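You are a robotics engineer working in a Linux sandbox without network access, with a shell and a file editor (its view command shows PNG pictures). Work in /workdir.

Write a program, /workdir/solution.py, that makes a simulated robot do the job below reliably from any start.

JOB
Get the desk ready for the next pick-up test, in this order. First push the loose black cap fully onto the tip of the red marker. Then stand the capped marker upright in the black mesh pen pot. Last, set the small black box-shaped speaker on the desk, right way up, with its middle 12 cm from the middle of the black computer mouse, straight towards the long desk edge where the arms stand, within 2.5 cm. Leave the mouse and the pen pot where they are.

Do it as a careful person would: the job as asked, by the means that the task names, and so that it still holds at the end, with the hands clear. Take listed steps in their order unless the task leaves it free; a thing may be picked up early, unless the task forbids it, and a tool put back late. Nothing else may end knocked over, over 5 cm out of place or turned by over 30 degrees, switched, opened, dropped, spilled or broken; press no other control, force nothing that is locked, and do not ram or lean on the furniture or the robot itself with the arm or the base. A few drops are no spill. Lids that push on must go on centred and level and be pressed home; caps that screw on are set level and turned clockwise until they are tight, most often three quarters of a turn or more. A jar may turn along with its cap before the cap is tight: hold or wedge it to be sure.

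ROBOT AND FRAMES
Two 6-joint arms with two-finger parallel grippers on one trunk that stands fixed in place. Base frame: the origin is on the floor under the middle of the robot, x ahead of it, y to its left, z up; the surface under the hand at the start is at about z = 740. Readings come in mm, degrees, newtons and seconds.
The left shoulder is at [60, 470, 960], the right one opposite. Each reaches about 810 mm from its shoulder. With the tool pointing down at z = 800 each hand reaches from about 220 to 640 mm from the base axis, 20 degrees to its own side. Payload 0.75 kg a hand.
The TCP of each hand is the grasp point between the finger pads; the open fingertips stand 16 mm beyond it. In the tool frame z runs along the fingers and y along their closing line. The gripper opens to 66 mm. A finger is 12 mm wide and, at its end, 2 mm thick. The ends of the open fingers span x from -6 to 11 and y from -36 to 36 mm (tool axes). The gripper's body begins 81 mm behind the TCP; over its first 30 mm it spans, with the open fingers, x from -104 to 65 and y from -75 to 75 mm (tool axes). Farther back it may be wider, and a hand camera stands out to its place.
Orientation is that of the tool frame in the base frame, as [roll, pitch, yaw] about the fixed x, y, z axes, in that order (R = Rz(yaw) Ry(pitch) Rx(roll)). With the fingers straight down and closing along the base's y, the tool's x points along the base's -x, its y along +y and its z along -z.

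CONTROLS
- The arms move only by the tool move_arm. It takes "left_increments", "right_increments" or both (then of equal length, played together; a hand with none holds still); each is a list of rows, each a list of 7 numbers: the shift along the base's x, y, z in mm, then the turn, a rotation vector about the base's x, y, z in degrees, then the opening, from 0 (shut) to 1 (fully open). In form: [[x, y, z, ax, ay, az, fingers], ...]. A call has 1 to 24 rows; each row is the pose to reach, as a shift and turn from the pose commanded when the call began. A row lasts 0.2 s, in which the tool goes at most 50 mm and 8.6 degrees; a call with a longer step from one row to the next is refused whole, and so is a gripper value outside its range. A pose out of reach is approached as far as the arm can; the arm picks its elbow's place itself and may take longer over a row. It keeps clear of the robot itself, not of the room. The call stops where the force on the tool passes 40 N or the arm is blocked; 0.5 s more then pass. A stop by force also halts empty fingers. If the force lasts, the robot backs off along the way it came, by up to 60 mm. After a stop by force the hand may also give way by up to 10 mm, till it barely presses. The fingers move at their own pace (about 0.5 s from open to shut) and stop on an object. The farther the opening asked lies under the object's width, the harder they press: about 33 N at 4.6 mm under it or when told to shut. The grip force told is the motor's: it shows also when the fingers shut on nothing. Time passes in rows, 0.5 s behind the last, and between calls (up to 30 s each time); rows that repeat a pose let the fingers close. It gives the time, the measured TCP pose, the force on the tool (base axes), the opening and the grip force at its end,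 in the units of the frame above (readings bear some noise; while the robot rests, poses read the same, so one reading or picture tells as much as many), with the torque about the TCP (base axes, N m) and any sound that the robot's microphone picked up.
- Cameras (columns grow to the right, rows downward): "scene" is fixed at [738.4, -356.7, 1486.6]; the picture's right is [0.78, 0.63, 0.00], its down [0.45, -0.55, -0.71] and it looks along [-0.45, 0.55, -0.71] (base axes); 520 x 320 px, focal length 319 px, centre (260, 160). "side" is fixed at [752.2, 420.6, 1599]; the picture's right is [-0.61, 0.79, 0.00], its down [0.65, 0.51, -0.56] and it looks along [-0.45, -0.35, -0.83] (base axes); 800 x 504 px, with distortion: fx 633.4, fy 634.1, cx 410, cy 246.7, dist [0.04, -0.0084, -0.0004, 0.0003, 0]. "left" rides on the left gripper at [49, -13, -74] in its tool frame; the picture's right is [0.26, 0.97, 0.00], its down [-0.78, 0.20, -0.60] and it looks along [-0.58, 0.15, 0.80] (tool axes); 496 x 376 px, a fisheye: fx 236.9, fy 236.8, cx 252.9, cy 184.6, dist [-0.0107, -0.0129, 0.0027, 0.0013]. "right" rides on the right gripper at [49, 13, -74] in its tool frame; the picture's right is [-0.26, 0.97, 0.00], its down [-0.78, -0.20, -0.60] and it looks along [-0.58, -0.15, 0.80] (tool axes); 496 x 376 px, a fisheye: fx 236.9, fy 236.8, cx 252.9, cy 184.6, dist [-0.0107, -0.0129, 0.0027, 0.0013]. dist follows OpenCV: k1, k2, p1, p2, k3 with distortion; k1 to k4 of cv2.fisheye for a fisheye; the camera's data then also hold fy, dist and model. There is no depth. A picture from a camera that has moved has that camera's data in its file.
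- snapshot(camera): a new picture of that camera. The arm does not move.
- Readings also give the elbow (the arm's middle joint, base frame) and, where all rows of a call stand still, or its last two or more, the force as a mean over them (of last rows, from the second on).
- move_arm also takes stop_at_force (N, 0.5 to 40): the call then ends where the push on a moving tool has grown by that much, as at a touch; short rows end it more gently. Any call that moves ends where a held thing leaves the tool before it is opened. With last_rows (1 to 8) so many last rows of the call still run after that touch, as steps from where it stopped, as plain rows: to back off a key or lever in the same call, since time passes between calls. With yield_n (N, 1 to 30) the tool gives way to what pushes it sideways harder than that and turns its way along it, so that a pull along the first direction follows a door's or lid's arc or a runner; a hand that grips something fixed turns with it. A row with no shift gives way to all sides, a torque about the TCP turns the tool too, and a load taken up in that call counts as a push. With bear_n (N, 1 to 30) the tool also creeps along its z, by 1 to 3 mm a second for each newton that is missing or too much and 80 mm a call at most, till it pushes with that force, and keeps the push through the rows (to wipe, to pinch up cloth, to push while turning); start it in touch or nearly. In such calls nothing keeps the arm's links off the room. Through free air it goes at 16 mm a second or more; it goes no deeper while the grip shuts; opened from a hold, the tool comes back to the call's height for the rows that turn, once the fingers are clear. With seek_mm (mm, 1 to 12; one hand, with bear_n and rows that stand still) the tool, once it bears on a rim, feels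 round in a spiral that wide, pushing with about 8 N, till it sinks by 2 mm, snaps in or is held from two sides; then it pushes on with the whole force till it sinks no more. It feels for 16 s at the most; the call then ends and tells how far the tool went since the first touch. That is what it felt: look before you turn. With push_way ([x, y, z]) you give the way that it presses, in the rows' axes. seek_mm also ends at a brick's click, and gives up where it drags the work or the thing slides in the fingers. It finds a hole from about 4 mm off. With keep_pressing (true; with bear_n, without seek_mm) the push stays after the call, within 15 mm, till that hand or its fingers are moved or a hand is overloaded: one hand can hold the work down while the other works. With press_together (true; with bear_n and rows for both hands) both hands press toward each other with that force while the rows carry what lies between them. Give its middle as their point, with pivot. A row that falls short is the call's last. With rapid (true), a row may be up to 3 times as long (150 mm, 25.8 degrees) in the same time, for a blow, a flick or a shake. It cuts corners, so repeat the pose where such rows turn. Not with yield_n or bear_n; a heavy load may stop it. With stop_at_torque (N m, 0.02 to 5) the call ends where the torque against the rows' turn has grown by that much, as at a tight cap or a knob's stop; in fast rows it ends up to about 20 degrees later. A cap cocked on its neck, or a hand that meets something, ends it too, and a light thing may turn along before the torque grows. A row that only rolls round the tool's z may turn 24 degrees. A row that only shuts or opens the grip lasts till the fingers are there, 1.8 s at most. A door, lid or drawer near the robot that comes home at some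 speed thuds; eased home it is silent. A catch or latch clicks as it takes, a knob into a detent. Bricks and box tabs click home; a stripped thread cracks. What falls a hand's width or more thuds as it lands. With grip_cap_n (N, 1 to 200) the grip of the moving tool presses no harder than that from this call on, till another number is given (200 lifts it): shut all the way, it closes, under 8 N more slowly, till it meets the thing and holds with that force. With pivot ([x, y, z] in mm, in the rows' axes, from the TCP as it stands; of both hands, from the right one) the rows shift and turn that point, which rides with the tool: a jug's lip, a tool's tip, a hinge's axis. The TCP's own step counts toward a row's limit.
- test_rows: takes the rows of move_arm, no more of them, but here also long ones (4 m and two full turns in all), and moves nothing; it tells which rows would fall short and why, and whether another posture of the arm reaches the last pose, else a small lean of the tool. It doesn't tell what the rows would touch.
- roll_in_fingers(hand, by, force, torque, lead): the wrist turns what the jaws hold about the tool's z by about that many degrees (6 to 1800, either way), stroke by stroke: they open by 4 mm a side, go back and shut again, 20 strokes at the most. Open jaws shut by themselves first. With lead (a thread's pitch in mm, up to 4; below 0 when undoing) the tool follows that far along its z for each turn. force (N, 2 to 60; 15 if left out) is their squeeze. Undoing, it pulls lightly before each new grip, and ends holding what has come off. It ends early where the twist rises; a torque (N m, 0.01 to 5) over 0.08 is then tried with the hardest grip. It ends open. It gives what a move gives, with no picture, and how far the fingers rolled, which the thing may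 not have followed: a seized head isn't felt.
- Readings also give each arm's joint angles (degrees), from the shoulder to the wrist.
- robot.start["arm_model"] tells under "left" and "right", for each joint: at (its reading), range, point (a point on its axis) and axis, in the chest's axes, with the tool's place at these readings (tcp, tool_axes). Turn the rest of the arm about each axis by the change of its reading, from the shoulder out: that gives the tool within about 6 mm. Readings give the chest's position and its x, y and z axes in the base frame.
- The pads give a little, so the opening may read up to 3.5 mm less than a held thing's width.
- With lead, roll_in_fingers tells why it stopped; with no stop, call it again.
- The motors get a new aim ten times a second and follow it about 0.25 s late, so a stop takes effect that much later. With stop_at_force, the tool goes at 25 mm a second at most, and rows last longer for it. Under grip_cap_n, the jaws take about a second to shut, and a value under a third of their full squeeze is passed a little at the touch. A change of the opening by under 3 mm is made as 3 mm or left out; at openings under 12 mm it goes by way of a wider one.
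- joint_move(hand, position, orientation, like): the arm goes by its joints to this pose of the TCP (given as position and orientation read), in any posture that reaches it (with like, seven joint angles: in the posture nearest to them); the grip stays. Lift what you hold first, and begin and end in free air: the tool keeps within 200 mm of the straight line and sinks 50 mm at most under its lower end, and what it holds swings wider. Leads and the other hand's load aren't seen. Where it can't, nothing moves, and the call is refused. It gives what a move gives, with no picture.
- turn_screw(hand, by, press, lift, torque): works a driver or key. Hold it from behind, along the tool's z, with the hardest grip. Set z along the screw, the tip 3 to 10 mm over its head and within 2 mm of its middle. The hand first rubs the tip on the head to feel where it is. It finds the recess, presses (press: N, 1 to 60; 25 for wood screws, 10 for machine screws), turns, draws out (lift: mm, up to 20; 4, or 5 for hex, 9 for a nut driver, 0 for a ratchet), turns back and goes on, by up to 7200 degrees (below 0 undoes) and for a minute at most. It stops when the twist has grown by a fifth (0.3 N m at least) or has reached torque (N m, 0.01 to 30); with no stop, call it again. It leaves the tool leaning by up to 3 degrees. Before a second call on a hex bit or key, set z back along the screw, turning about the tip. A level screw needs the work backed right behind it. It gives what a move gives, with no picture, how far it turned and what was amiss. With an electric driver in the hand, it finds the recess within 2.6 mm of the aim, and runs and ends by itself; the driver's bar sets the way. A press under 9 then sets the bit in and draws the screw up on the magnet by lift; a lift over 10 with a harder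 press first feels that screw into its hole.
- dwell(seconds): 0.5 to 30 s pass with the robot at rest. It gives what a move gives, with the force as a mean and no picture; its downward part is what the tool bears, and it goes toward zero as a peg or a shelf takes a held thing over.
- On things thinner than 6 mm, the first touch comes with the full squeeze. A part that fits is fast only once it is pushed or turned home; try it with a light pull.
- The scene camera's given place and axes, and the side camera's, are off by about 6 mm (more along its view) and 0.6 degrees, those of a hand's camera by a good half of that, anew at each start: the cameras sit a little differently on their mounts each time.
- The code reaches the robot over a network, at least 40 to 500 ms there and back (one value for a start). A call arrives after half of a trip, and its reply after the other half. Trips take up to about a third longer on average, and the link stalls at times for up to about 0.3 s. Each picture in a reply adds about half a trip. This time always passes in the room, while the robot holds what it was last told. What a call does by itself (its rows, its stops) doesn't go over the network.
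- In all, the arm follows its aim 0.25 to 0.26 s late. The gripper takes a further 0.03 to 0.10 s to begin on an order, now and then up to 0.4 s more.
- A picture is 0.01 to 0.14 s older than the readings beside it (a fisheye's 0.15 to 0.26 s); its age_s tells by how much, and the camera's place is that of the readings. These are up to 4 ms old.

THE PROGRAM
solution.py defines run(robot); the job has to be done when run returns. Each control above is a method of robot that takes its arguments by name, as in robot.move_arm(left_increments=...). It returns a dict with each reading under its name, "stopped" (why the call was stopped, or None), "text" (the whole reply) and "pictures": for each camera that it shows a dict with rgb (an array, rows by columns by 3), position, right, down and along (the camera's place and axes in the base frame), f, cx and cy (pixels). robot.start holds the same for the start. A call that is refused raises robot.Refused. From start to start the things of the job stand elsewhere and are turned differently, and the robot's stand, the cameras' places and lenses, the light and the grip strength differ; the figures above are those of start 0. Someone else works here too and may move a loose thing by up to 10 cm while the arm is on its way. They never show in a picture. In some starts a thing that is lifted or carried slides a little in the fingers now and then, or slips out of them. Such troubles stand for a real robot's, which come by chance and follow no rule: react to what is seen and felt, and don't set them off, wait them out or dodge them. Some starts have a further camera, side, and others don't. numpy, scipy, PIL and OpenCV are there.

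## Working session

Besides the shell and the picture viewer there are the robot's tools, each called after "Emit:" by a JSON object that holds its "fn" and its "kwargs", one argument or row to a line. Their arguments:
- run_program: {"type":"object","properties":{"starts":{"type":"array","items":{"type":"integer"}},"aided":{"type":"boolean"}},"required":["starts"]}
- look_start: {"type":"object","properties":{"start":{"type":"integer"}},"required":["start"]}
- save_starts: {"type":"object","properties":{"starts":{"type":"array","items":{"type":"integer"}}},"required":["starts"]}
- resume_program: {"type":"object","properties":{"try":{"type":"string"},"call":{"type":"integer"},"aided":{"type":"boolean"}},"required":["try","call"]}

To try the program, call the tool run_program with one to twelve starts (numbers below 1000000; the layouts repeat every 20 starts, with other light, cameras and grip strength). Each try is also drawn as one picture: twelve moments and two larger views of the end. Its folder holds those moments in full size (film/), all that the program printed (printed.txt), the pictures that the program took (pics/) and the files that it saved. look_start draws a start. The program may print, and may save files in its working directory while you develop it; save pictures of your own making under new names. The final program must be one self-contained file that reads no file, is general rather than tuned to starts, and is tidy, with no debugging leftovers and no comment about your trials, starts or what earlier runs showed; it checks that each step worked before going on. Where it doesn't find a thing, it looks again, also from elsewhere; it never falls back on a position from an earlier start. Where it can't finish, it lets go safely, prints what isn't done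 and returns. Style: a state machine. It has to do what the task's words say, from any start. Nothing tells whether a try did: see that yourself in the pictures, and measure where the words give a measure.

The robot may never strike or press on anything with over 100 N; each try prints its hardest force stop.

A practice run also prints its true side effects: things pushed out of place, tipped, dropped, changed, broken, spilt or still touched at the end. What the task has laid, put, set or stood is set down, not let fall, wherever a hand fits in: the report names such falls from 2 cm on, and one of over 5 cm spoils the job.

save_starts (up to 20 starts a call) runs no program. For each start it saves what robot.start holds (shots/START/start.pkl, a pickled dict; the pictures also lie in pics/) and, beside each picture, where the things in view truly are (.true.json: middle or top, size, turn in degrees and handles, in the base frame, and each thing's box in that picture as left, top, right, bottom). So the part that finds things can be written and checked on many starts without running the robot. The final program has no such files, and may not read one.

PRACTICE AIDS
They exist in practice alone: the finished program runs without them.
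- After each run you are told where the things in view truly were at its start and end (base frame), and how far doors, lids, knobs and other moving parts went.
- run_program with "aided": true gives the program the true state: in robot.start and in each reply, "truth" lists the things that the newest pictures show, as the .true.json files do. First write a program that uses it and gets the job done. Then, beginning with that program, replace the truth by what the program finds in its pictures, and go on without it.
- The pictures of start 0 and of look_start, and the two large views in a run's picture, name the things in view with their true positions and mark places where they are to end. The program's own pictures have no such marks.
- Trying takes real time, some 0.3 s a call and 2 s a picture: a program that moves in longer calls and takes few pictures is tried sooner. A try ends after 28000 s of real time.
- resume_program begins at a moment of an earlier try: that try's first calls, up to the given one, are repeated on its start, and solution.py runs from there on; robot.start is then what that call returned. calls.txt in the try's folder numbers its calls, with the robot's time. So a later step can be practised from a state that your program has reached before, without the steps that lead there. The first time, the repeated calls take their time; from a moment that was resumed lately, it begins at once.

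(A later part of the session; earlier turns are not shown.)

```bash
cd /workdir; cat src/d_arm.py src/e_eyes.py
```

```text
# ---------------------------------------------------------------- arms

FULL_OPENING = 66.0
PLATFORM_EDGE, PLATFORM_TOP = 190.0, 860.0
PAD = np.array([2.5, 0, 0])     # middle line of the finger pads, in the tool's axes
FINGERTIP = 16.4
HAND_CAMERA = np.array([49.0, 0, -74])
FIRST_GAP = 32.0                # between the tip and the cap where the hands meet


def finger_spheres():
    """Spheres (x, y, z, radius) that fill one finger; y counts from its pad."""
    spheres = []
    for z in (14, 9, 3, -4, -12, -21, -31, -42, -54, -66):
        low, high = -2.3 - 0.3 * (17 - z), 7.4 + 0.2 * (17 - z)
        thickness = min(1.5 + (0.42 if z > -25 else 0.66) * (17 - z), 44)
        radius = np.clip(thickness / 2, 2.5, 12)
        for x in np.linspace(low + radius, high - radius, 3 if z > 0 else 2):
            spheres += [(x, y, z, radius) for y in {radius, max(radius, thickness - radius)}]
    return np.array(spheres)


FINGER_SPHERES = finger_spheres()
HAND_SPHERES = np.array(
    [(x, y, -95, 22) for x in (-5, 15) for y in (-56, -28, 0, 28, 56)]
    + [(-80, 0, -108, 30), (-42, 0, -120, 20), (52, -14, -82, 19), (52, 14, -82, 19), (45, 0, -108, 22),
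       (0, 0, -135, 36), (0, 0, -170, 38), (0, 0, -205, 40)], float)


class Trouble(Exception):
    """A step did not go as planned; the desk has to be looked at again."""


@dataclass(eq=False)
class Held:
    """A thing in the fingers: the axes and origin of its outline, in the tool's axes."""
    shape: Shape
    axes: np.ndarray
    origin: np.ndarray
    DOUBT = np.array([4, 0.6, 2.5, 5, 0.8])    # of the values that `moved` takes

    def moved(self, values):
        """Axes and origin after a shift (3 values) and a turn about its y and z (2) between the pads."""
        twist, pads = turn(values[..., 3:5] @ self.axes.T[1:]), PAD + 10 * Z
        return twist @ self.axes, pads + apply(twist, self.origin - pads) + values[..., :3] @ self.axes.T

    def tool_pose(self, axes, origin):
        """Where the tool is when the thing has a pose."""
        axes = axes @ self.axes.T
        return origin - axes @ self.origin, axes

    def spheres(self):
        if self.shape is SPEAKER:
            centres, radius = grid([-13, 13], [-8, 8], [10]), 12
        else:
            front = CAP_LENGTH - CAP_DEPTH if self.shape is CAPPED else 0
            back = CAP_LENGTH if self.shape.name == 'cap' else MARKER_LENGTH
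            centres, radius = grid(np.linspace(front - 5, 5 - back, int(back / 8)), [0], [0]), 7
        return np.insert(centres @ self.axes.T + self.origin, 3, radius, axis=1)


class Arm:
    """One arm: its kinematics, its latest readings and what it was last told."""
    SLACK = np.array([0.15, 1.0, 0.42, 0.15, 0.18, 0.1])    # what friction holds back of each joint's command
    STIFFNESS = np.array([175, 180, 380, 68, 110, 30])      # N m per radian
    ELBOW_OFFSET = 11.3

    def __init__(self, name, start):
        model = start['arm_model'][name]
        points = np.array(model['point'])
        self.name, self.side = name, 1 if name == 'left' else -1
        self.shoulder = points[1] + start['chest position'][2] * Z
        self.upper, self.fore = norm(points[3] - points[1]), norm(points[5] - points[3])
        self.hand = norm(np.array(model['tcp']) - points[5])
        self.grip, self.held = 1.0, None
        self.skew = np.zeros(3)     # from the hand's axes as read to the true ones
        self.mount = np.zeros(3)    # from the camera's given place to the true one
        self.read(start)
        self.restart()

    def read(self, reply):
        self.position = np.array(reply[self.name + '_position'], float)
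        self.axes = Rotation.from_euler('xyz', reply[self.name + '_orientation'], degrees=True).as_matrix()
        self.opening = reply[self.name + '_opening']
        self.joints = self.solve(self.position, self.axes)

    def restart(self):
        """Take the measured pose as the commanded one."""
        self.command, self.sag, self.slack = self.joints, np.zeros(6), np.zeros(6)

    def links(self, joints):
        """Elbow, wrist, TCP and tool axes."""
        q = np.moveaxis(joints, -1, 0)
        swing = about(Z, q[0])
        forearm = swing @ about(Y, q[1] + q[2])
        axes = forearm @ about(Z, q[3]) @ about(Y, q[4]) @ about(Z, q[5])
        elbow = self.shoulder + self.upper * (swing @ about(Y, q[1] + self.ELBOW_OFFSET))[..., 2]
        wrist = elbow + self.fore * forearm[..., 2]
        return elbow, wrist, wrist + self.hand * axes[..., 2], axes

    def solve(self, position, axes):
        """Joint angles for tool poses; out of reach, the elbow comes out straight."""
        x, y, z = np.moveaxis(position - self.hand * axes[..., 2] - self.shoulder, -1, 0)
        bend = np.arccos(np.clip((x * x + y * y + z * z - self.upper ** 2 - self.fore ** 2)
                                 / (2 * self.upper * self.fore), -1, 1))
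        lean = np.arctan2(np.hypot(x, y), z) - np.arctan2(self.fore * np.sin(bend),
                                                          self.upper + self.fore * np.cos(bend))
        swing, lean, bend = np.degrees([np.arctan2(y, x), lean, bend])
        m = inverse(about(Z, swing) @ about(Y, lean + bend)) @ axes
        wrist = np.degrees([np.arctan2(m[..., 1, 2], m[..., 0, 2]), np.arccos(np.clip(m[..., 2, 2], -1, 1)),
                            np.arctan2(m[..., 2, 1], -m[..., 2, 0])])
        return np.stack([swing, lean - self.ELBOW_OFFSET, bend + self.ELBOW_OFFSET, *wrist], -1)

    @staticmethod
    def strain(joints):
        """How awkward postures are: under 1 is easy, infinite is not to be taken."""
        q = np.moveaxis(joints, -1, 0)
        cost = ((np.maximum(70 - q[2], 0) / 15) ** 2 + (np.maximum(q[2] - 130, 0) / 12) ** 2
                + (q[3] / 120) ** 4 + ((q[4] - 70) / 45) ** 4 + (q[5] / 155) ** 6)
        allowed = ((q[1] > -90) & (q[1] < 68) & (q[2] > 30) & (q[2] < 160) & (abs(q[3]) < 160)
                   & (q[4] > 14) & (q[4] < 121) & (abs(q[5]) < 166))
        return np.where(allowed, cost, np.inf)

    def jacobian(self, point):
        """Shift of a point that rides with the tool (mm), and turn (degrees), per degree of each joint."""
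        _, _, positions, axes = self.links(self.joints + 0.01 * np.vstack([np.zeros(6), np.eye(6)]))
        points = positions + apply(axes, (point - positions[0]) @ axes[0])
        return np.hstack([points[1:] - points[0], turn_vector(axes[1:] @ axes[0].T)]).T / 0.01

    def lean_for(self, force, point):
        """How far the joints must be told beyond where they are, to push with a force at a point."""
        torques = np.degrees(self.jacobian(point)[:3]).T @ force / 1000
        return np.degrees(torques / self.STIFFNESS)

    def spheres(self, joints=None, opening=None, loaded=True):
        """Centres and radii of spheres that fill the fingers, the hand, the arm and what it holds."""
        elbow, wrist, position, axes = self.links(self.joints if joints is None else joints)
        finger = FINGER_SPHERES + [0, (self.opening if opening is None else opening) / 2, 0, 0]
        load = [self.held.spheres()] if self.held and loaded else []
        local = np.vstack([finger, finger * [1, -1, 1, 1], *load, HAND_SPHERES])
        steps = np.linspace(0, 1, 7)[1:, None]
        centres = [local[:, :3] @ inverse(axes) + position[..., None, :],
                   wrist[..., None, :] + steps * (elbow - wrist)[..., None, :],
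                   elbow[..., None, :] + steps * (self.shoulder - elbow)[..., None, :]]
        return np.concatenate(centres, -2), np.append(local[:, 3], np.full(12, 42))

    def as_read(self, axes):
        """The axes to be read when the hand truly has the given ones."""
        return turn(-self.skew) @ axes

    def lookout(self, ahead, aside):
        """A pose from which the hand's camera looks down on a point of the desk, `aside` to its own side."""
        target = np.array([ahead, self.side * aside, self.shoulder[2]])
        outward = unit(target - self.shoulder)
        return target - 200 * outward + (DESK + 260 - target[2]) * Z, frame(-outward, np.cross(Z, outward))

    def carried(self, axes, origin):
        """A pose in the tool's axes, in the base frame as read."""
        return self.axes @ axes, self.position + apply(self.axes, origin)


def gap_between(first, second):
    """The least gap between two sets of spheres; of the many small ones, every third is taken."""
    (a, a_radii), (b, b_radii) = [(centres[..., keep, :], radii[keep]) for centres, radii in (first, second)
                                  for keep in [(radii > 15) | (np.arange(len(radii)) % 3 == 0)]]
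    return (norm(a[..., :, None, :] - b[..., None, :, :]) - a_radii[:, None] - b_radii).min((-1, -2))


def gap_to_room(spheres, things):
    """The least gap from spheres to the things and the robot's platform, and from the large ones to the desk."""
    centres, radii = spheres
    platform = np.maximum(centres[..., 0] - PLATFORM_EDGE, centres[..., 2] - PLATFORM_TOP)
    gaps = [platform[..., :-6] - radii[:-6], (centres[..., 2] - DESK - radii)[..., radii > 15]]
    gaps += [thing.distance(centres) - radii for thing in things]
    return np.min([gap.min(-1) for gap in gaps], axis=0)


def crowding(gap):
    """What a gap to the surroundings costs."""
    return np.where(gap > 3, (np.maximum(24 - gap, 0) / 8) ** 2, np.inf)


class Body:
    """Moves the arms, making up for their joints' friction and sag."""

    def __init__(self, robot):
        self.robot = robot
        self.arms = [Arm(name, robot.start) for name in ('left', 'right')]
        self.heard = ''

    def other(self, arm):
        return self.arms[arm is self.arms[0]]

    def send(self, rows, **options):
        """One call; raises Trouble where it was stopped or a held thing is gone."""
        arguments = {arm.name + '_increments': np.asarray(table, float).tolist() for arm, table in rows.items()}
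        reply = self.robot.move_arm(**arguments, **options)
        self.heard += str(reply.get('heard') or '')
        trouble = reply['stopped']
        for arm in self.arms:
            arm.read(reply)
            if arm in rows and (reply['stopped'] or options):
                arm.restart()
            if arm.held and arm.opening < 0.45 * arm.held.shape.size[1]:
                trouble = f'the {arm.held.shape.name} has slipped out of the {arm.name} hand'
                arm.held = None
        if trouble:
            raise Trouble(trouble)

    def command(self, targets):
        """Send joint commands, one list for each arm and all equally long, in rows short enough."""
        tables = {arm: np.vstack([arm.command, joints]) for arm, joints in targets.items()}
        cuts = 1
        for arm, table in tables.items():
            _, _, positions, axes = arm.links(table)
            cuts = np.maximum(cuts, np.ceil(np.maximum(norm(np.diff(positions, axis=0)) / 44,
                                                       norm(turn_vector(axes[1:] @ inverse(axes[:-1]))) / 7.8)))
        tables = {arm: np.vstack([np.linspace(a, b, int(cut) + 1)[1:] for a, b, cut in zip(table, table[1:], cuts)])
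                  for arm, table in tables.items()}
        for first in range(0, int(cuts.sum()), 24):
            rows = {}
            for arm, table in tables.items():
                _, _, positions, axes = arm.links(np.vstack([arm.command, table[first:first + 24]]))
                rows[arm] = np.insert(np.hstack([positions[1:] - positions[0], turn_vector(axes[1:] @ axes[0].T)]),
                                      6, arm.grip, axis=1)
                arm.command = table[first:first + 24][-1]
            self.send(rows)

    def follow(self, paths, free=True):
        """Take the joints along paths; in free air, learn from where they end how the arms sag."""
        count = max(map(len, paths.values())) + 1
        targets, before = {}, {}
        for arm, path in paths.items():
            path = np.vstack([path, *[path[-1]] * (count - len(path))])
            slacks = [arm.slack]
            for step in np.diff(np.vstack([arm.joints, path]), axis=0):
                slacks.append(np.where(abs(step) > 0.02, np.sign(step) * arm.SLACK, slacks[-1]))
            targets[arm] = path + arm.sag + slacks[1:]
            before[arm] = arm.joints, slacks[-1]
        self.command(targets)
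        for arm, (joints, slack) in before.items():
            lag = arm.command - arm.joints
            arm.slack = np.where(abs(arm.joints - joints) > 0.12, slack, np.clip(lag - arm.sag, -arm.SLACK, arm.SLACK))
            if free:
                arm.sag = lag - arm.slack

    def glide(self, arm, position, axes, step=25, free=True):
        """Move the tool in a straight line."""
        twist = turn_vector(axes @ arm.axes.T)
        count = int(max(norm(position - arm.position) / step, norm(twist) / 6)) + 1
        parts = np.linspace(0, 1, count + 1)[1:, None]
        path = arm.solve(arm.position + parts * (position - arm.position), turn(parts * twist) @ arm.axes)
        if abs(np.diff(np.vstack([arm.joints, path]), axis=0)).max() > 60:
            raise Trouble(f'the {arm.name} wrist cannot follow a straight move')
        self.follow({arm: path}, free)

    def settle(self, arm, position, axes, within=1.0, lever=np.zeros(3)):
        """Correct what is left, at a point of the tool, with the joints of least friction if they will do."""
        weights = np.array([1, 1, 1, 0.8, 0.8, 0.8])
        for _ in range(5):
            point = arm.position + arm.axes @ lever
            error = np.append(position + axes @ lever - point, turn_vector(axes @ arm.axes.T))
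            if norm(error[:3]) < within and norm(error[3:]) < max(within, 1):
                return
            slopes = arm.jacobian(point)
            for used in ([0, 3, 4, 5], [0, 2, 3, 4, 5], [0, 1, 2, 3, 4, 5]):
                step = np.zeros(6)
                step[used] = np.linalg.lstsq(slopes[:, used] * weights[:, None], error * weights, rcond=None)[0]
                rest = error - slopes @ step
                if norm(rest[:3]) < 0.6 * within and norm(rest[3:]) < 0.7:
                    break
            if norm(error[:3]) > 30 or abs(step).max() > 15:
                raise Trouble(f'the {arm.name} hand does not get to its place')
            self.follow({arm: [arm.joints + step]})

    def reach(self, arm, position, axes, within=1.0, step=25, lever=np.zeros(3)):
        self.glide(arm, position, axes, step)
        self.settle(arm, position, axes, within, lever)

    def travel(self, arm, position, axes, things):
        """Go by the joints to a pose, lifting the hand on the way as far as the things need it."""
        goal = arm.solve(position, axes)
        other = self.other(arm).spheres()
        best = None
        for lift, fold in ((0, 0), (4, 0), (8, 0), (13, 0), (20, 0), (20, 15), (32, 25), (45, 45)):
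            raised = np.array([0, -lift, fold, 0, 0, 0])
            corners = [arm.joints, arm.joints + raised, goal + raised, goal] if lift else [arm.joints, goal]
            path = np.vstack([np.linspace(a, b, int(np.max(abs(b - a) / [3, 3, 4, 6, 6, 7])) + 2)[1:]
                              for a, b in zip(corners, corners[1:])])
            spheres = arm.spheres(np.vstack([arm.joints, path]), max(arm.opening, arm.grip * FULL_OPENING))
            gaps = np.min([gap_to_room(spheres, things), gap_between(spheres, other),
                           (spheres[0][..., 2] - spheres[1] - DESK).min(-1)], axis=0)
            steps = np.arange(len(gaps))
            needed = np.minimum(35, np.minimum(gaps[0] + 3 * steps, gaps[-1] + 3 * steps[::-1]) - 4)
            spare = (gaps - needed).min()
            if best is None or spare > best[0]:
                best = spare, path
            if spare >= 0:
                break
        if best[0] < -22:
            raise Trouble(f'there is no free way for the {arm.name} hand')
        self.follow({arm: best[1]})

    def touch_down(self, arm, position, axes):
        """Lower the tool lightly past a pose till the desk bears it; gives the height at which it does."""
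        for depth in (6, 11, 16):
            self.glide(arm, position - depth * Z, axes, step=6, free=False)
            if arm.position[2] - (position[2] - depth) > 3:
                return arm.position[2]
        raise Trouble(f'the {arm.name} hand has not met the desk')

    def fingers(self, arm, opening):
        arm.grip = min(opening / FULL_OPENING, 1.0)
        if opening > 0:
            arm.held = None
        self.send({arm: [[0, 0, 0, 0, 0, 0, arm.grip]] * 2})


# ---------------------------------------------------------------- looking

class Eyes:
    """Finds things with all cameras, and keeps a map of where the desk is bare."""
    CELL = 10
    CELLS = grid(np.arange(150, 900, CELL), np.arange(-700, 800, CELL), [DESK]).reshape(75, 150, 3)

    def __init__(self, body):
        self.body = body
        self.hands = {arm.name: arm for arm in body.arms}
        self.cameras = [name for name in ('scene', 'side', 'left', 'right') if name in body.robot.start['pictures']]
        self.errors = {name: np.zeros(6) for name in self.cameras if name not in self.hands}
        self.free = np.zeros(self.CELLS.shape[:2])
        self.views = {}

    def picture(self, camera):
        return self.body.robot.snapshot(camera=camera)['pictures'][camera]

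    def calibrate(self, arm, picture):
        """Find where the hand's camera truly sits, from its view of the open fingers."""
        sight = Sight(View(picture), finger_outline,
                      lambda v: (np.broadcast_to(arm.axes, v.shape + (3,)), arm.position - v @ arm.axes.T))
        doubt = np.zeros(3), 12 * np.eye(3)
        mount, _ = fit([sight], *doubt, search([sight], *doubt), (3, 2, 1, 1))
        if sight.score(mount) > 0.3:
            arm.mount = mount

    def view(self, camera, picture=None, loaded=True, masked=None):
        """A camera's view, with the arms masked out, and what they hold too if `loaded`."""
        picture = picture or self.picture(camera)
        own = self.hands.get(camera)
        if own:
            view = View(picture, own.axes @ own.mount, own.position, own.skew, 3.0)
        else:
            view = View(picture, self.errors[camera][:3], skew=self.errors[camera][3:])
        for arm in masked or self.body.arms:
            centres, radii = arm.spheres(loaded=loaded)
            view.hide(centres, radii + (0.5 if arm is own else 8))
        return view

    @staticmethod
    def sightings(view, shapes, area=WORK_AREA):
        """All places where the shapes fit one view, but for those on a thing found before."""
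        taken = np.zeros_like(view.open)
        found = []
        for name in dict.fromkeys(shape.name for shape in shapes):
            seen = []
            for thing in best_first(thing for shape in shapes if shape.name == name
                                    for thing in find(view, shape, area) if thing.score > shape.least):
                pixels = view.project(placed(view, thing.shape.outline, *view.unskew(*thing.pose(), thing.skew))[0])
                if view.read(taken, (pixels + pixels.mean(0)) / 2).mean() < 0.6 or thing.shape.colour == RED:
                    seen.append((thing, pixels))
            if seen:
                cv2.fillConvexPoly(taken, cv2.convexHull(seen[0][1].round().astype(np.int32)), 1)
            found += [thing for thing, _ in seen]
        return found

    def survey(self, shapes, pictures=None):
        """The things that the cameras agree on, by name, each with the sum of its sightings' scores."""
        views = self.views = {camera: self.view(camera, pictures and pictures[camera]) for camera in self.cameras}
        found = {camera: self.sightings(view, shapes) for camera, view in views.items()}
        groups = {}
        for camera, things in found.items():
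            for thing in things:
                group = {other: next((t for t in found[other] if t.near(thing, 45 + 10 * views[other].doubt, 25)), None)
                         for other in found}
                group = {other: t for other, t in {**group, camera: thing}.items() if t}
                score = sum(t.score - 0.6 * t.shape.least for t in group.values())
                if score > groups.get(thing.shape.name, (0,))[0]:
                    groups[thing.shape.name] = score, group
        things = self.adjust(views, groups) if groups else {}
        self.map_desk(views.values(), things)
        return things

    def adjust(self, views, groups):
        """Place the things, and correct the cameras, so that all lines of sight meet."""
        cameras = list(views)
        middles = np.array([[0, 0, min(next(iter(group.values())).shape.size[2] / 2, 30)]
                            for _, group in groups.values()])
        rays = [(row, cameras.index(camera), views[camera].unskew(np.eye(3), thing.base + middles[row], thing.skew)[1])
                for row, (_, group) in enumerate(groups.values()) for camera, thing in group.items()]
        doubts = np.array([[3.5] * 3 + [3.0] * 3 if camera in self.hands else [7.0] * 3 + [0.55] * 3
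                           for camera in cameras])

        def split(values):
            return values[:doubts.size].reshape(-1, 6), np.insert(values[doubts.size:].reshape(-1, 2), 2, DESK, axis=1)

        def residuals(values):
            errors, bases = split(values)
            misses = []
            for row, index, seen in rays:
                view = views[cameras[index]]
                point = view.unskew(np.eye(3), bases[row] + middles[row] - errors[index, :3],
                                    view.skew + errors[index, 3:])[1]
                miss = np.cross(unit(seen - view.eye), point - view.eye) / 1.5
                misses.append(miss / (1 + dot(miss, miss) / 9) ** 0.35)
            return np.append(errors / doubts, misses)

        first = [np.median([thing.xy for thing in group.values()], axis=0) for _, group in groups.values()]
        errors, bases = split(least_squares(residuals, np.append(0 * doubts, first), max_nfev=40).x)
        for camera, error in zip(cameras, errors):
            if camera in self.errors and len(groups) > 2:
                self.errors[camera] = self.errors[camera] + error
        things = {}
        for base, (name, (score, group)) in zip(bases, groups.items()):
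            camera = max(group, key=lambda c: group[c].score + (c in self.errors))
            heading = group[camera].heading + (views[camera].skew + errors[cameras.index(camera), 3:]
                                               - group[camera].skew)[2]
            things[name] = Thing(group[camera].shape, base, heading, score)
        return things

    def map_desk(self, views, things):
        """Note for each cell of the desk how far the nearest dark or unseen one is; small things do not count."""
        bare = np.zeros(self.free.shape, bool)
        for view in views:
            pixels = view.project(view.unskew(np.eye(3), self.CELLS, view.skew)[1])
            if not view.fisheye:
                bare |= view.read(view.open * (cv2.dilate(view.maps[BLACK], np.ones((3, 3))) < 0.45), pixels) > 0.9
        for name in {'marker', 'cap', 'speaker'} & set(things):
            bare |= things[name].distance(self.CELLS) < things[name].shape.size[2] + 10
        self.free = self.CELL * cv2.distanceTransform(np.pad(bare, 1).astype(np.uint8), cv2.DIST_L2, 3)[1:-1, 1:-1]

    def room_at(self, points):
        """How far the desk is bare around points."""
        return View.read(self.free, (points[..., 1::-1] - self.CELLS[0, 0, 1::-1]) / self.CELL)

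    def red_in(self, pot):
        """Whether the last survey's pictures show red within the pot."""
        inside = pot.base + np.vstack([disc_z(0, POT_RADIUS), disc_z(POT_HEIGHT, POT_RADIUS)])
        areas = []
        for view in self.views.values():
            pixels = view.project(view.unskew(np.eye(3), inside, view.skew)[1])
            mask = cv2.fillConvexPoly(np.zeros_like(view.open), cv2.convexHull(pixels.round().astype(np.int32)), 1)
            areas.append((mask * view.maps[RED]).sum() * (norm(pot.base - view.eye) / view.focal[0]) ** 2)
        return max(areas) > 60

    def check_hold(self, arm):
        """See how a held thing sits in the fingers."""
        held = arm.held
        sight = Sight(self.view(arm.name, loaded=False), held.shape.outline, lambda v: arm.carried(*held.moved(v)))
        doubt = np.zeros(5), np.diag(Held.DOUBT ** 2)
        values, _ = fit([sight], *doubt, search([sight], *doubt, 400), (2.5, 2, 1.5, 1))
        if sight.score(values) > 0.25:
            arm.held = Held(held.shape, *held.moved(values))

    def close_look(self, arm, thing, within):
        """The thing as the hand's camera shows it from near by, or None."""
        seen = refine(self.view(arm.name), thing, within)
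        if seen.score < 0.85 * seen.shape.least:
            return None
        arm.skew = seen.skew
        return seen
```

```bash
cd /workdir; cat src/f_plan.py src/g_join.py
```

```text
# ---------------------------------------------------------------- planning

DOWN = frame(X, -Y)     # the tool's axes with the fingers straight down


@dataclass(frozen=True)
class Grips:
    """The ways to take a thing off the desk."""
    height: float       # of the point between the pads
    clear: float        # height of the fingertips
    opening: float      # of the fingers on their way down
    places: tuple       # of that point, along the thing's heading
    headings: tuple     # of the tool's x, from the thing's heading
    pitches: tuple      # the most welcome one first
    rolls: tuple = (0,)
    twists: tuple = (0,)


ROLLS = (0, -6, 6, -12, 12)
ALL_ROUND = tuple(range(0, 360, 10))
GRIPS = {MARKER: Grips(6, 0.5, 30, (8,), (0,), (28, 20, 12), ROLLS),
         CAP: Grips(37, 27, 40, (0,), ALL_ROUND, (-35, -28, -42)),
         FALLEN_CAP: Grips(6.5, 0.5, 30, (-12,), (0,), (34, 26), ROLLS),
         CAPPED: Grips(6, 0.5, 30, (55,), (180,), (34, 26), ROLLS),
         SPEAKER: Grips(10, 4, 66, (0,), (0, 90, 180, 270), (-10, 5, -24, 20, -35, -43), (0, -7, 7), (0, -15, 15))}


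def any_grips(shape):
    """All ways to take a thing that is only to be put elsewhere."""
    if shape in (CAP, SPEAKER):
        return GRIPS[shape]
    return replace(GRIPS[shape], places=(0,) if shape is FALLEN_CAP else (0, -22, 22), headings=(0, 180),
                   pitches=(0, 15, -15, 30, -30, -42))


@dataclass
class Pose:
    """A pose of the tool, what it costs, and how the thing sits in the fingers there."""
    cost: float = np.inf
    position: np.ndarray = None
    axes: np.ndarray = None
    held: Held = None

    def back(self, distance):
        return self.position - distance * self.axes[:, 2]


def cheapest(arm, positions, axes, costs, ways, things, opening):
    """The index and the cost of the best of many poses, each with the shifts from which it is approached."""
    joints = arm.solve(positions + ways, axes)
    costs = costs + arm.strain(joints).max(0)
    few = np.argsort(costs)[:60]
    costs = costs[few] + crowding(gap_to_room(arm.spheres(joints[:, few], opening, False), things).min(0))
    return few[np.argmin(costs)], costs.min()


def unlike(axes, like):
    """What it costs to turn away from axes that were chosen before, if any."""
    return 0 if like is None else (norm(turn_vector(axes @ like.T)) / 12) ** 2


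def grasp_poses(thing, grips):
    """Positions, axes and costs of all grips on a thing, and how each holds it."""
    place, heading, pitch, roll, twist = grid(grips.places, grips.headings, grips.pitches, grips.rolls, grips.twists).T
    level = about(Z, heading) @ DOWN @ about(Y, pitch)
    ahead, along = -level[:, 2, 0], -level[:, 2, 2]
    depth = FINGERTIP + (5 * abs(ahead) + grips.clear - grips.height) / along
    pads, points = PAD + depth[:, None] * Z, place[:, None] * X + grips.height * Z
    axes = about(Z, thing.heading + heading + twist) @ about(X, roll) @ DOWN @ about(Y, pitch)
    raised = np.radians(abs(roll))[:, None] * (thing.shape.size[1] / 2 + 3) * Z
    positions = thing.base + points @ about(Z, thing.heading).T + raised - apply(axes, pads)
    costs = (roll / 8) ** 2 + (twist / 13) ** 2 + (place / 60) ** 2 + abs(pitch - GRIPS[thing.shape].pitches[0]) / 25
    if thing.shape is SPEAKER:
        costs += heading % 180 / 90
    return positions, axes, costs, inverse(level) @ thing.shape.axes, pads + apply(
        inverse(level), thing.shape.origin - points)


def plan_grasp(arm, thing, grips, others, like=None):
    """The best grip on a thing."""
    positions, axes, costs, held_axes, held_origins = grasp_poses(thing, grips)
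    ways = -np.array([0, 40, 100])[:, None, None] * axes[..., 2]
    best, cost = cheapest(arm, positions, axes, costs + unlike(axes, like), ways, others, grips.opening)
    return Pose(cost, positions[best], axes[best], Held(thing.shape, held_axes[best], held_origins[best]))


def plan_set_down(arm, held, spots, headings, others, costs=0):
    """The best way to set a held thing down, of the given spots and headings."""
    positions, axes = held.tool_pose(*held.shape.pose(np.insert(spots, 2, DESK, axis=-1), headings))
    ways = np.stack([0 * positions, 0 * positions + 30 * Z, -60 * axes[..., 2]])
    best, cost = cheapest(arm, positions, axes, costs, ways, others, GRIPS[held.shape].opening)
    return Pose(cost, positions[best], axes[best], held)


def plan_delivery(arm, held, spot, others):
    return plan_set_down(arm, held, np.tile(spot, (len(ALL_ROUND), 1)), np.array(ALL_ROUND), others)


def bare_spots(shape, aside, others, eyes):
    """Places and headings for a thing, at these distances to the left, and what their lack of room costs."""
    options = grid(np.arange(290, 520, 30), aside, np.arange(0, 360, 20))
    bases, headings = np.insert(options[:, :2], 2, DESK, axis=1), options[:, 2]
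    ends = bases + np.array([-0.5, 0, 0.5])[:, None, None] * shape.size[0] * about(Z, headings)[..., 0]
    room = np.min([eyes.room_at(ends) - 15] + [thing.distance(ends) - 0.7 * thing.shape.size[2] for thing in others],
                  axis=(0, 1))
    return bases, headings, 2 * crowding(0.4 * room)


def plan_waiting(arm, others, eyes):
    """Where a hand may keep its load just over the desk, out of the other hand's way."""
    bases, headings, costs = bare_spots(arm.held.shape, arm.side * np.arange(230, 360, 30), others, eyes)
    return plan_set_down(arm, arm.held, bases[:, :2], headings, others, costs + bases[:, 0] / 100)


def plan_relay(arm, held, takers, others, eyes):
    """The best way to set a held thing on bare desk, where one of the takers has a good grip on it."""
    shape = held.shape
    bases, headings, costs = bare_spots(shape, np.arange(-210, 211, 30), others, eyes)
    grips = replace(GRIPS[shape], rolls=(0,), twists=(0,), pitches=GRIPS[shape].pitches[:2])
    positions, axes, grip_costs, _, _ = grasp_poses(Thing(shape, np.zeros(3), 0), grips)
    rests = about(Z, headings)[:, None]
    taking = np.min([taker.strain(taker.solve(bases[:, None] + apply(rests, positions), rests @ axes)) + grip_costs
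                     for taker in takers], axis=(0, 2))
    costs += norm(bases - arm.position) / 300
    setting = arm.strain(arm.solve(*held.tool_pose(*shape.pose(bases, headings))))
    few = np.argsort(costs + setting + 2 * taking)[:80]
    taking = [min(plan_grasp(taker, Thing(shape, bases[k], headings[k]), grips, others).cost for taker in takers)
              for k in few]
    return plan_set_down(arm, held, bases[few, :2], headings[few], others, costs[few] + 2 * np.array(taking))


def plan_standing(arm, held, pot, others, like=None):
    """The best way to stand the capped marker in the pot, leaning a little towards the wall near its foot."""
    heading, lean = grid(ALL_ROUND, [-7, 7]).T
    axes = about(Z, heading) @ about(Y, lean) @ frame(Z, Y)
    feet = pot.base + 13 * unit(axes[..., 0] * [1, 1, 0]) + 4 * Z
    positions, tools = held.tool_pose(axes, feet + MARKER_LENGTH * axes[..., 0])
    ways = np.array([0, 60, 115])[:, None, None] * Z
    towards_hand = dot(axes[..., :2, 0], tools[..., :2, 2]) < 0
    best, cost = cheapest(arm, positions, tools, 0.5 * towards_hand + unlike(tools, like), ways, others, 40)
    return Pose(cost, positions[best], tools[best], held)


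def with_cap_on(cap):
    """How the capped marker sits in the fingers that hold its cap."""
    return Held(CAPPED, cap.axes * [-1, -1, 1], cap.origin - CAP_DEPTH * cap.axes[:, 0])


def plan_meeting(holder, capper, things, eyes):
    """Poses for both hands in which the cap's mouth faces the marker's tip, and both cameras see them well."""
    random = np.random.default_rng(0)
    middle = np.array([370, 0, DESK + 190, 0, 20, 180, 0])
    widths = np.array([70, 90, 50, 90, 25, 110, 12])
    options, costs = np.empty((0, 8)), np.empty(0)
    for count, narrowing in ((9000, 0), (1500, 0.2), (800, 0.08)):
        if narrowing:
            trials = options[np.argsort(costs)[random.integers(0, 10, count)]]
            trials[:, :7] += narrowing * widths * random.normal(size=(count, 7))
        else:
            trials = np.c_[middle + widths * random.normal(size=(count, 7)), random.choice([-1, 1], count)]
        poses = meeting_poses(holder, capper, trials)
        joints = [arm.solve(*pose) for arm, pose in zip((holder, capper, capper), poses)]
        cost = (sum(map(Arm.strain, joints)) + (trials[:, 6] / 14) ** 2 + abs(trials[:, 2] - DESK) / 100
                + (np.minimum(trials[:, 4], 0) / 8) ** 2)
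        few = np.argsort(cost)[:120]
        spheres = [arm.spheres(q[few]) for arm, q in zip((holder, capper), joints)]
        cost = cost[few] + crowding(gap_between(*[(c[:, r > 7.5], r[r > 7.5]) for c, r in spheres]))
        for (centres, radii), (position, axes) in zip(spheres, poses):
            cost += crowding(np.minimum(gap_to_room((centres, radii), things), centres[..., 2].min(-1) - DESK) / 2)
            eye = position[few] + apply(axes[few], HAND_CAMERA)
            ray = unit(trials[few, :3] - eye)
            behind = eye + ray * ((DESK - eye[:, 2]) / np.minimum(ray[:, 2], -0.01))[:, None]
            cost += 4 * np.clip(1 - eyes.room_at(behind) / 70, 0, 1) ** 2
        options, costs = np.vstack([options, trials[few]]), np.append(costs, cost)
    return [Pose(costs.min(), *pose) for pose in meeting_poses(holder, capper, options[np.argmin(costs)])][::2]


def meeting_poses(holder, capper, values):
    """Tool poses of the marker's hand and of the cap's hand, home and apart.

    The values are the tip's place; the marker's bearing, slope and roll; and the roll between the hands,
    as its excess over a quarter turn and its sense.
    """
    bearing, slope, roll, excess, sense = np.moveaxis(values[..., 3:], -1, 0)
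    marker = about(Z, bearing) @ about(Y, -slope) @ about(X, roll)
    cap = marker @ about(X, sense * (90 + excess)) * [-1, -1, 1]
    return [holder.held.tool_pose(marker, values[..., :3])] + [
        capper.held.tool_pose(cap, values[..., :3] + gap * marker[..., 0]) for gap in (-CAP_DEPTH, FIRST_GAP)]


# ---------------------------------------------------------------- capping

class Join:
    """Guides the cap onto the marker, with each hand's camera watching both parts.

    It keeps 19 values with their covariance: how the marker and the cap sit in their fingers (5 each),
    how far the cap's hand is from where it is read (3), and how each hand is skewed (3 each).
    """
    DOUBT = np.r_[Held.DOUBT, Held.DOUBT, [7] * 3, [2.5] * 6]
    DRIFT = np.r_[[0.5, 0.05, 0.3, 0.4, 0.1] * 2, [0.7] * 3, [0.3] * 6]

    def __init__(self, body, eyes, holder, capper):
        self.body, self.eyes, self.hands = body, eyes, (holder, capper)
        self.values, self.spread = np.zeros(19), np.diag(self.DOUBT ** 2)

    def hand(self, k, values):
        """True axes and position of the marker's hand (0) or the cap's (1)."""
        arm = self.hands[k]
        return turn(values[..., 13 + 3 * k:16 + 3 * k]) @ arm.axes, arm.position + k * values[..., 10:13]

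    def in_fingers(self, k, values):
        return self.hands[k].held.moved(values[..., 5 * k:5 * k + 5])

    def part(self, k, values):
        """True axes and origin of the marker (0) or the cap (1)."""
        (axes, position), (held_axes, origin) = self.hand(k, values), self.in_fingers(k, values)
        return axes @ held_axes, position + apply(axes, origin)

    def seen_from(self, k, values, axes, origin):
        """Where a true pose appears to be from one of the hands."""
        hand_axes, position = self.hand(k, values)
        return self.hands[k].carried(inverse(hand_axes) @ axes, apply(inverse(hand_axes), origin - position))

    def offset(self):
        """The gap from the tip to the mouth, how far the mouth is off the marker's line, and the tilt."""
        (axes, tip), (cap_axes, mouth) = self.part(0, self.values), self.part(1, self.values)
        apart = (mouth - tip) @ axes
        return apart[0], norm(apart[1:]), np.degrees(norm(np.cross(axes[:, 0], cap_axes[:, 0])))

    def sights(self):
        """The marker and the cap from their own hands, then from the other's."""
        gap = self.offset()[0]

        def bare_marker(eye):
            shadow = 7 * max(eye[0] - gap, 0) / norm(eye[1:])
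            return only(marker_outline(eye), lambda p: p[:, 0] < gap - shadow - 1.5)

        def cap_sides(eye):
            return only(cap_outline(eye), lambda p: (p[:, 0] < -0.5) | (eye[0] < 0) | (gap > 4))

        views = []
        for k, arm in enumerate(self.hands):
            other = self.hands[1 - k]
            centres, radii = other.spheres(loaded=False)
            axes, position = self.hand(1 - k, self.values)
            centres = position + (centres - other.position) @ other.axes @ axes.T
            views.append(self.eyes.view(arm.name, masked=[arm], loaded=False))
            views[k].hide(self.seen_from(k, self.values, axes, centres)[1], radii + 2)
        return [Sight(views[k], (bare_marker, cap_sides)[part],
                      lambda v, k=k, part=part: self.seen_from(k, v, *self.part(part, v)))
                for k, part in ((0, 0), (1, 1), (1, 0), (0, 1))]

    def look(self, widely):
        """Update the values from a picture of each hand's camera."""
        sights = self.sights()
        prior = first = self.values
        spread = self.spread + np.diag(self.DRIFT ** 2)
        if widely:
            first = search(sights[:2], prior, spread, 300)
            first = search(sights, *fit(sights[:2], prior, spread, first, (2, 1.5, 1)))
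        self.values, self.spread = fit(sights, prior, spread, first, (2.5, 2, 1.5, 1, 0.8))
        return [sight.score(self.values, 1.2) for sight in sights]

    def aim(self, gap):
        """The pose, as read, in which the cap's hand holds the mouth on the marker's line at a gap."""
        (axes, tip), (cap_axes, mouth) = self.part(0, self.values), self.part(1, self.values)
        capper = self.hands[1]
        hand_axes, position = self.hand(1, self.values)
        twist = turn(np.degrees(np.cross(axes[:, 0], cap_axes[:, 0])))
        goal = tip + gap * axes[:, 0] - twist @ (mouth - position)
        return capper.position + goal - position, capper.axes @ hand_axes.T @ twist @ hand_axes

    def align(self):
        """Bring the mouth over the tip step by step, going on only when the pictures show it in line."""
        self.look(widely=True)
        for gap, miss, tilt in ((20, 4, 5), (10, 2, 4), (2, 1.2, 3), (-10, 0.7, 1.8)):
            for attempt in range(5):
                self.body.reach(self.hands[1], *self.aim(gap), within=0.6 * miss, step=8,
                                lever=self.in_fingers(1, self.values)[1])
                scores = self.look(widely=gap > 5)
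                if min(scores[:3]) < 0.25 or (gap < 5 and scores[3] < 0.1):
                    raise Trouble('the hand cameras do not show both the cap and the marker')
                offset = self.offset()
                if abs(offset[0] - gap) < 3 and offset[1] < miss * (1 + 0.3 * attempt) and offset[2] < tilt + attempt:
                    break
            else:
                raise Trouble('the cap does not come into line with the marker')

    def squeeze(self, joints, force):
        """Tell both arms as far past these postures as makes them push the parts together with a force."""
        axes, tip = self.part(0, self.values)
        self.body.command({arm: np.linspace(arm.command, q + arm.sag + arm.lean_for(way * force * axes[:, 0], tip), 5)
                           [[1, 2, 3, 4, 4]] for arm, q, way in zip(self.hands, joints, (1, -1))})

    def slide_on(self):
        """Push the cap lightly over the marker's neck, circling where it catches."""
        holder, capper = self.hands
        for radius in (0, 2, 3.5, 5):
            axes = self.part(0, self.values)[0]
            position, tool = self.aim(-27)
            shares = np.linspace(0, 1, 24)[1:, None]
            angles = 6 * np.pi * shares
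            circle = radius * np.sin(np.pi * shares) * (np.cos(angles) * axes[:, 1] + np.sin(angles) * axes[:, 2])
            line = capper.position + np.minimum(4 * shares, 1) * (position - capper.position)
            self.body.follow({capper: capper.solve((line + circle)[:23 if radius else 6], tool)}, free=False)
            if self.offset()[0] < -21:
                return
        raise Trouble('the cap catches on the marker')

    def press(self):
        """Push the cap home, harder and harder till it snaps on."""
        holder, capper = self.hands
        joints = holder.joints, capper.solve(*self.aim(-CAP_DEPTH))
        self.body.heard = ''
        for force in (5, 12, 18, 23, 27, 31, 35):
            self.squeeze(joints, force)
            if 'snap' in self.body.heard:
                break
        joints = holder.joints, capper.joints
        self.squeeze(joints, 8)
        self.squeeze(joints, 0)
        self.spread = self.spread + np.diag((3 * self.DRIFT) ** 2)
        self.look(widely=False)
        if self.offset()[0] > (4 if 'snap' in self.body.heard else 0.5) - CAP_DEPTH:
            raise Trouble('the cap has not gone home')

    def draw_apart(self):
        """Draw the cap straight off the tip."""
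        if all(arm.held for arm in self.hands):
            self.body.glide(self.hands[1], self.hands[1].position + max(FIRST_GAP - self.offset()[0], 0)
                            * self.part(0, self.values)[0][:, 0], self.hands[1].axes, step=10)
```

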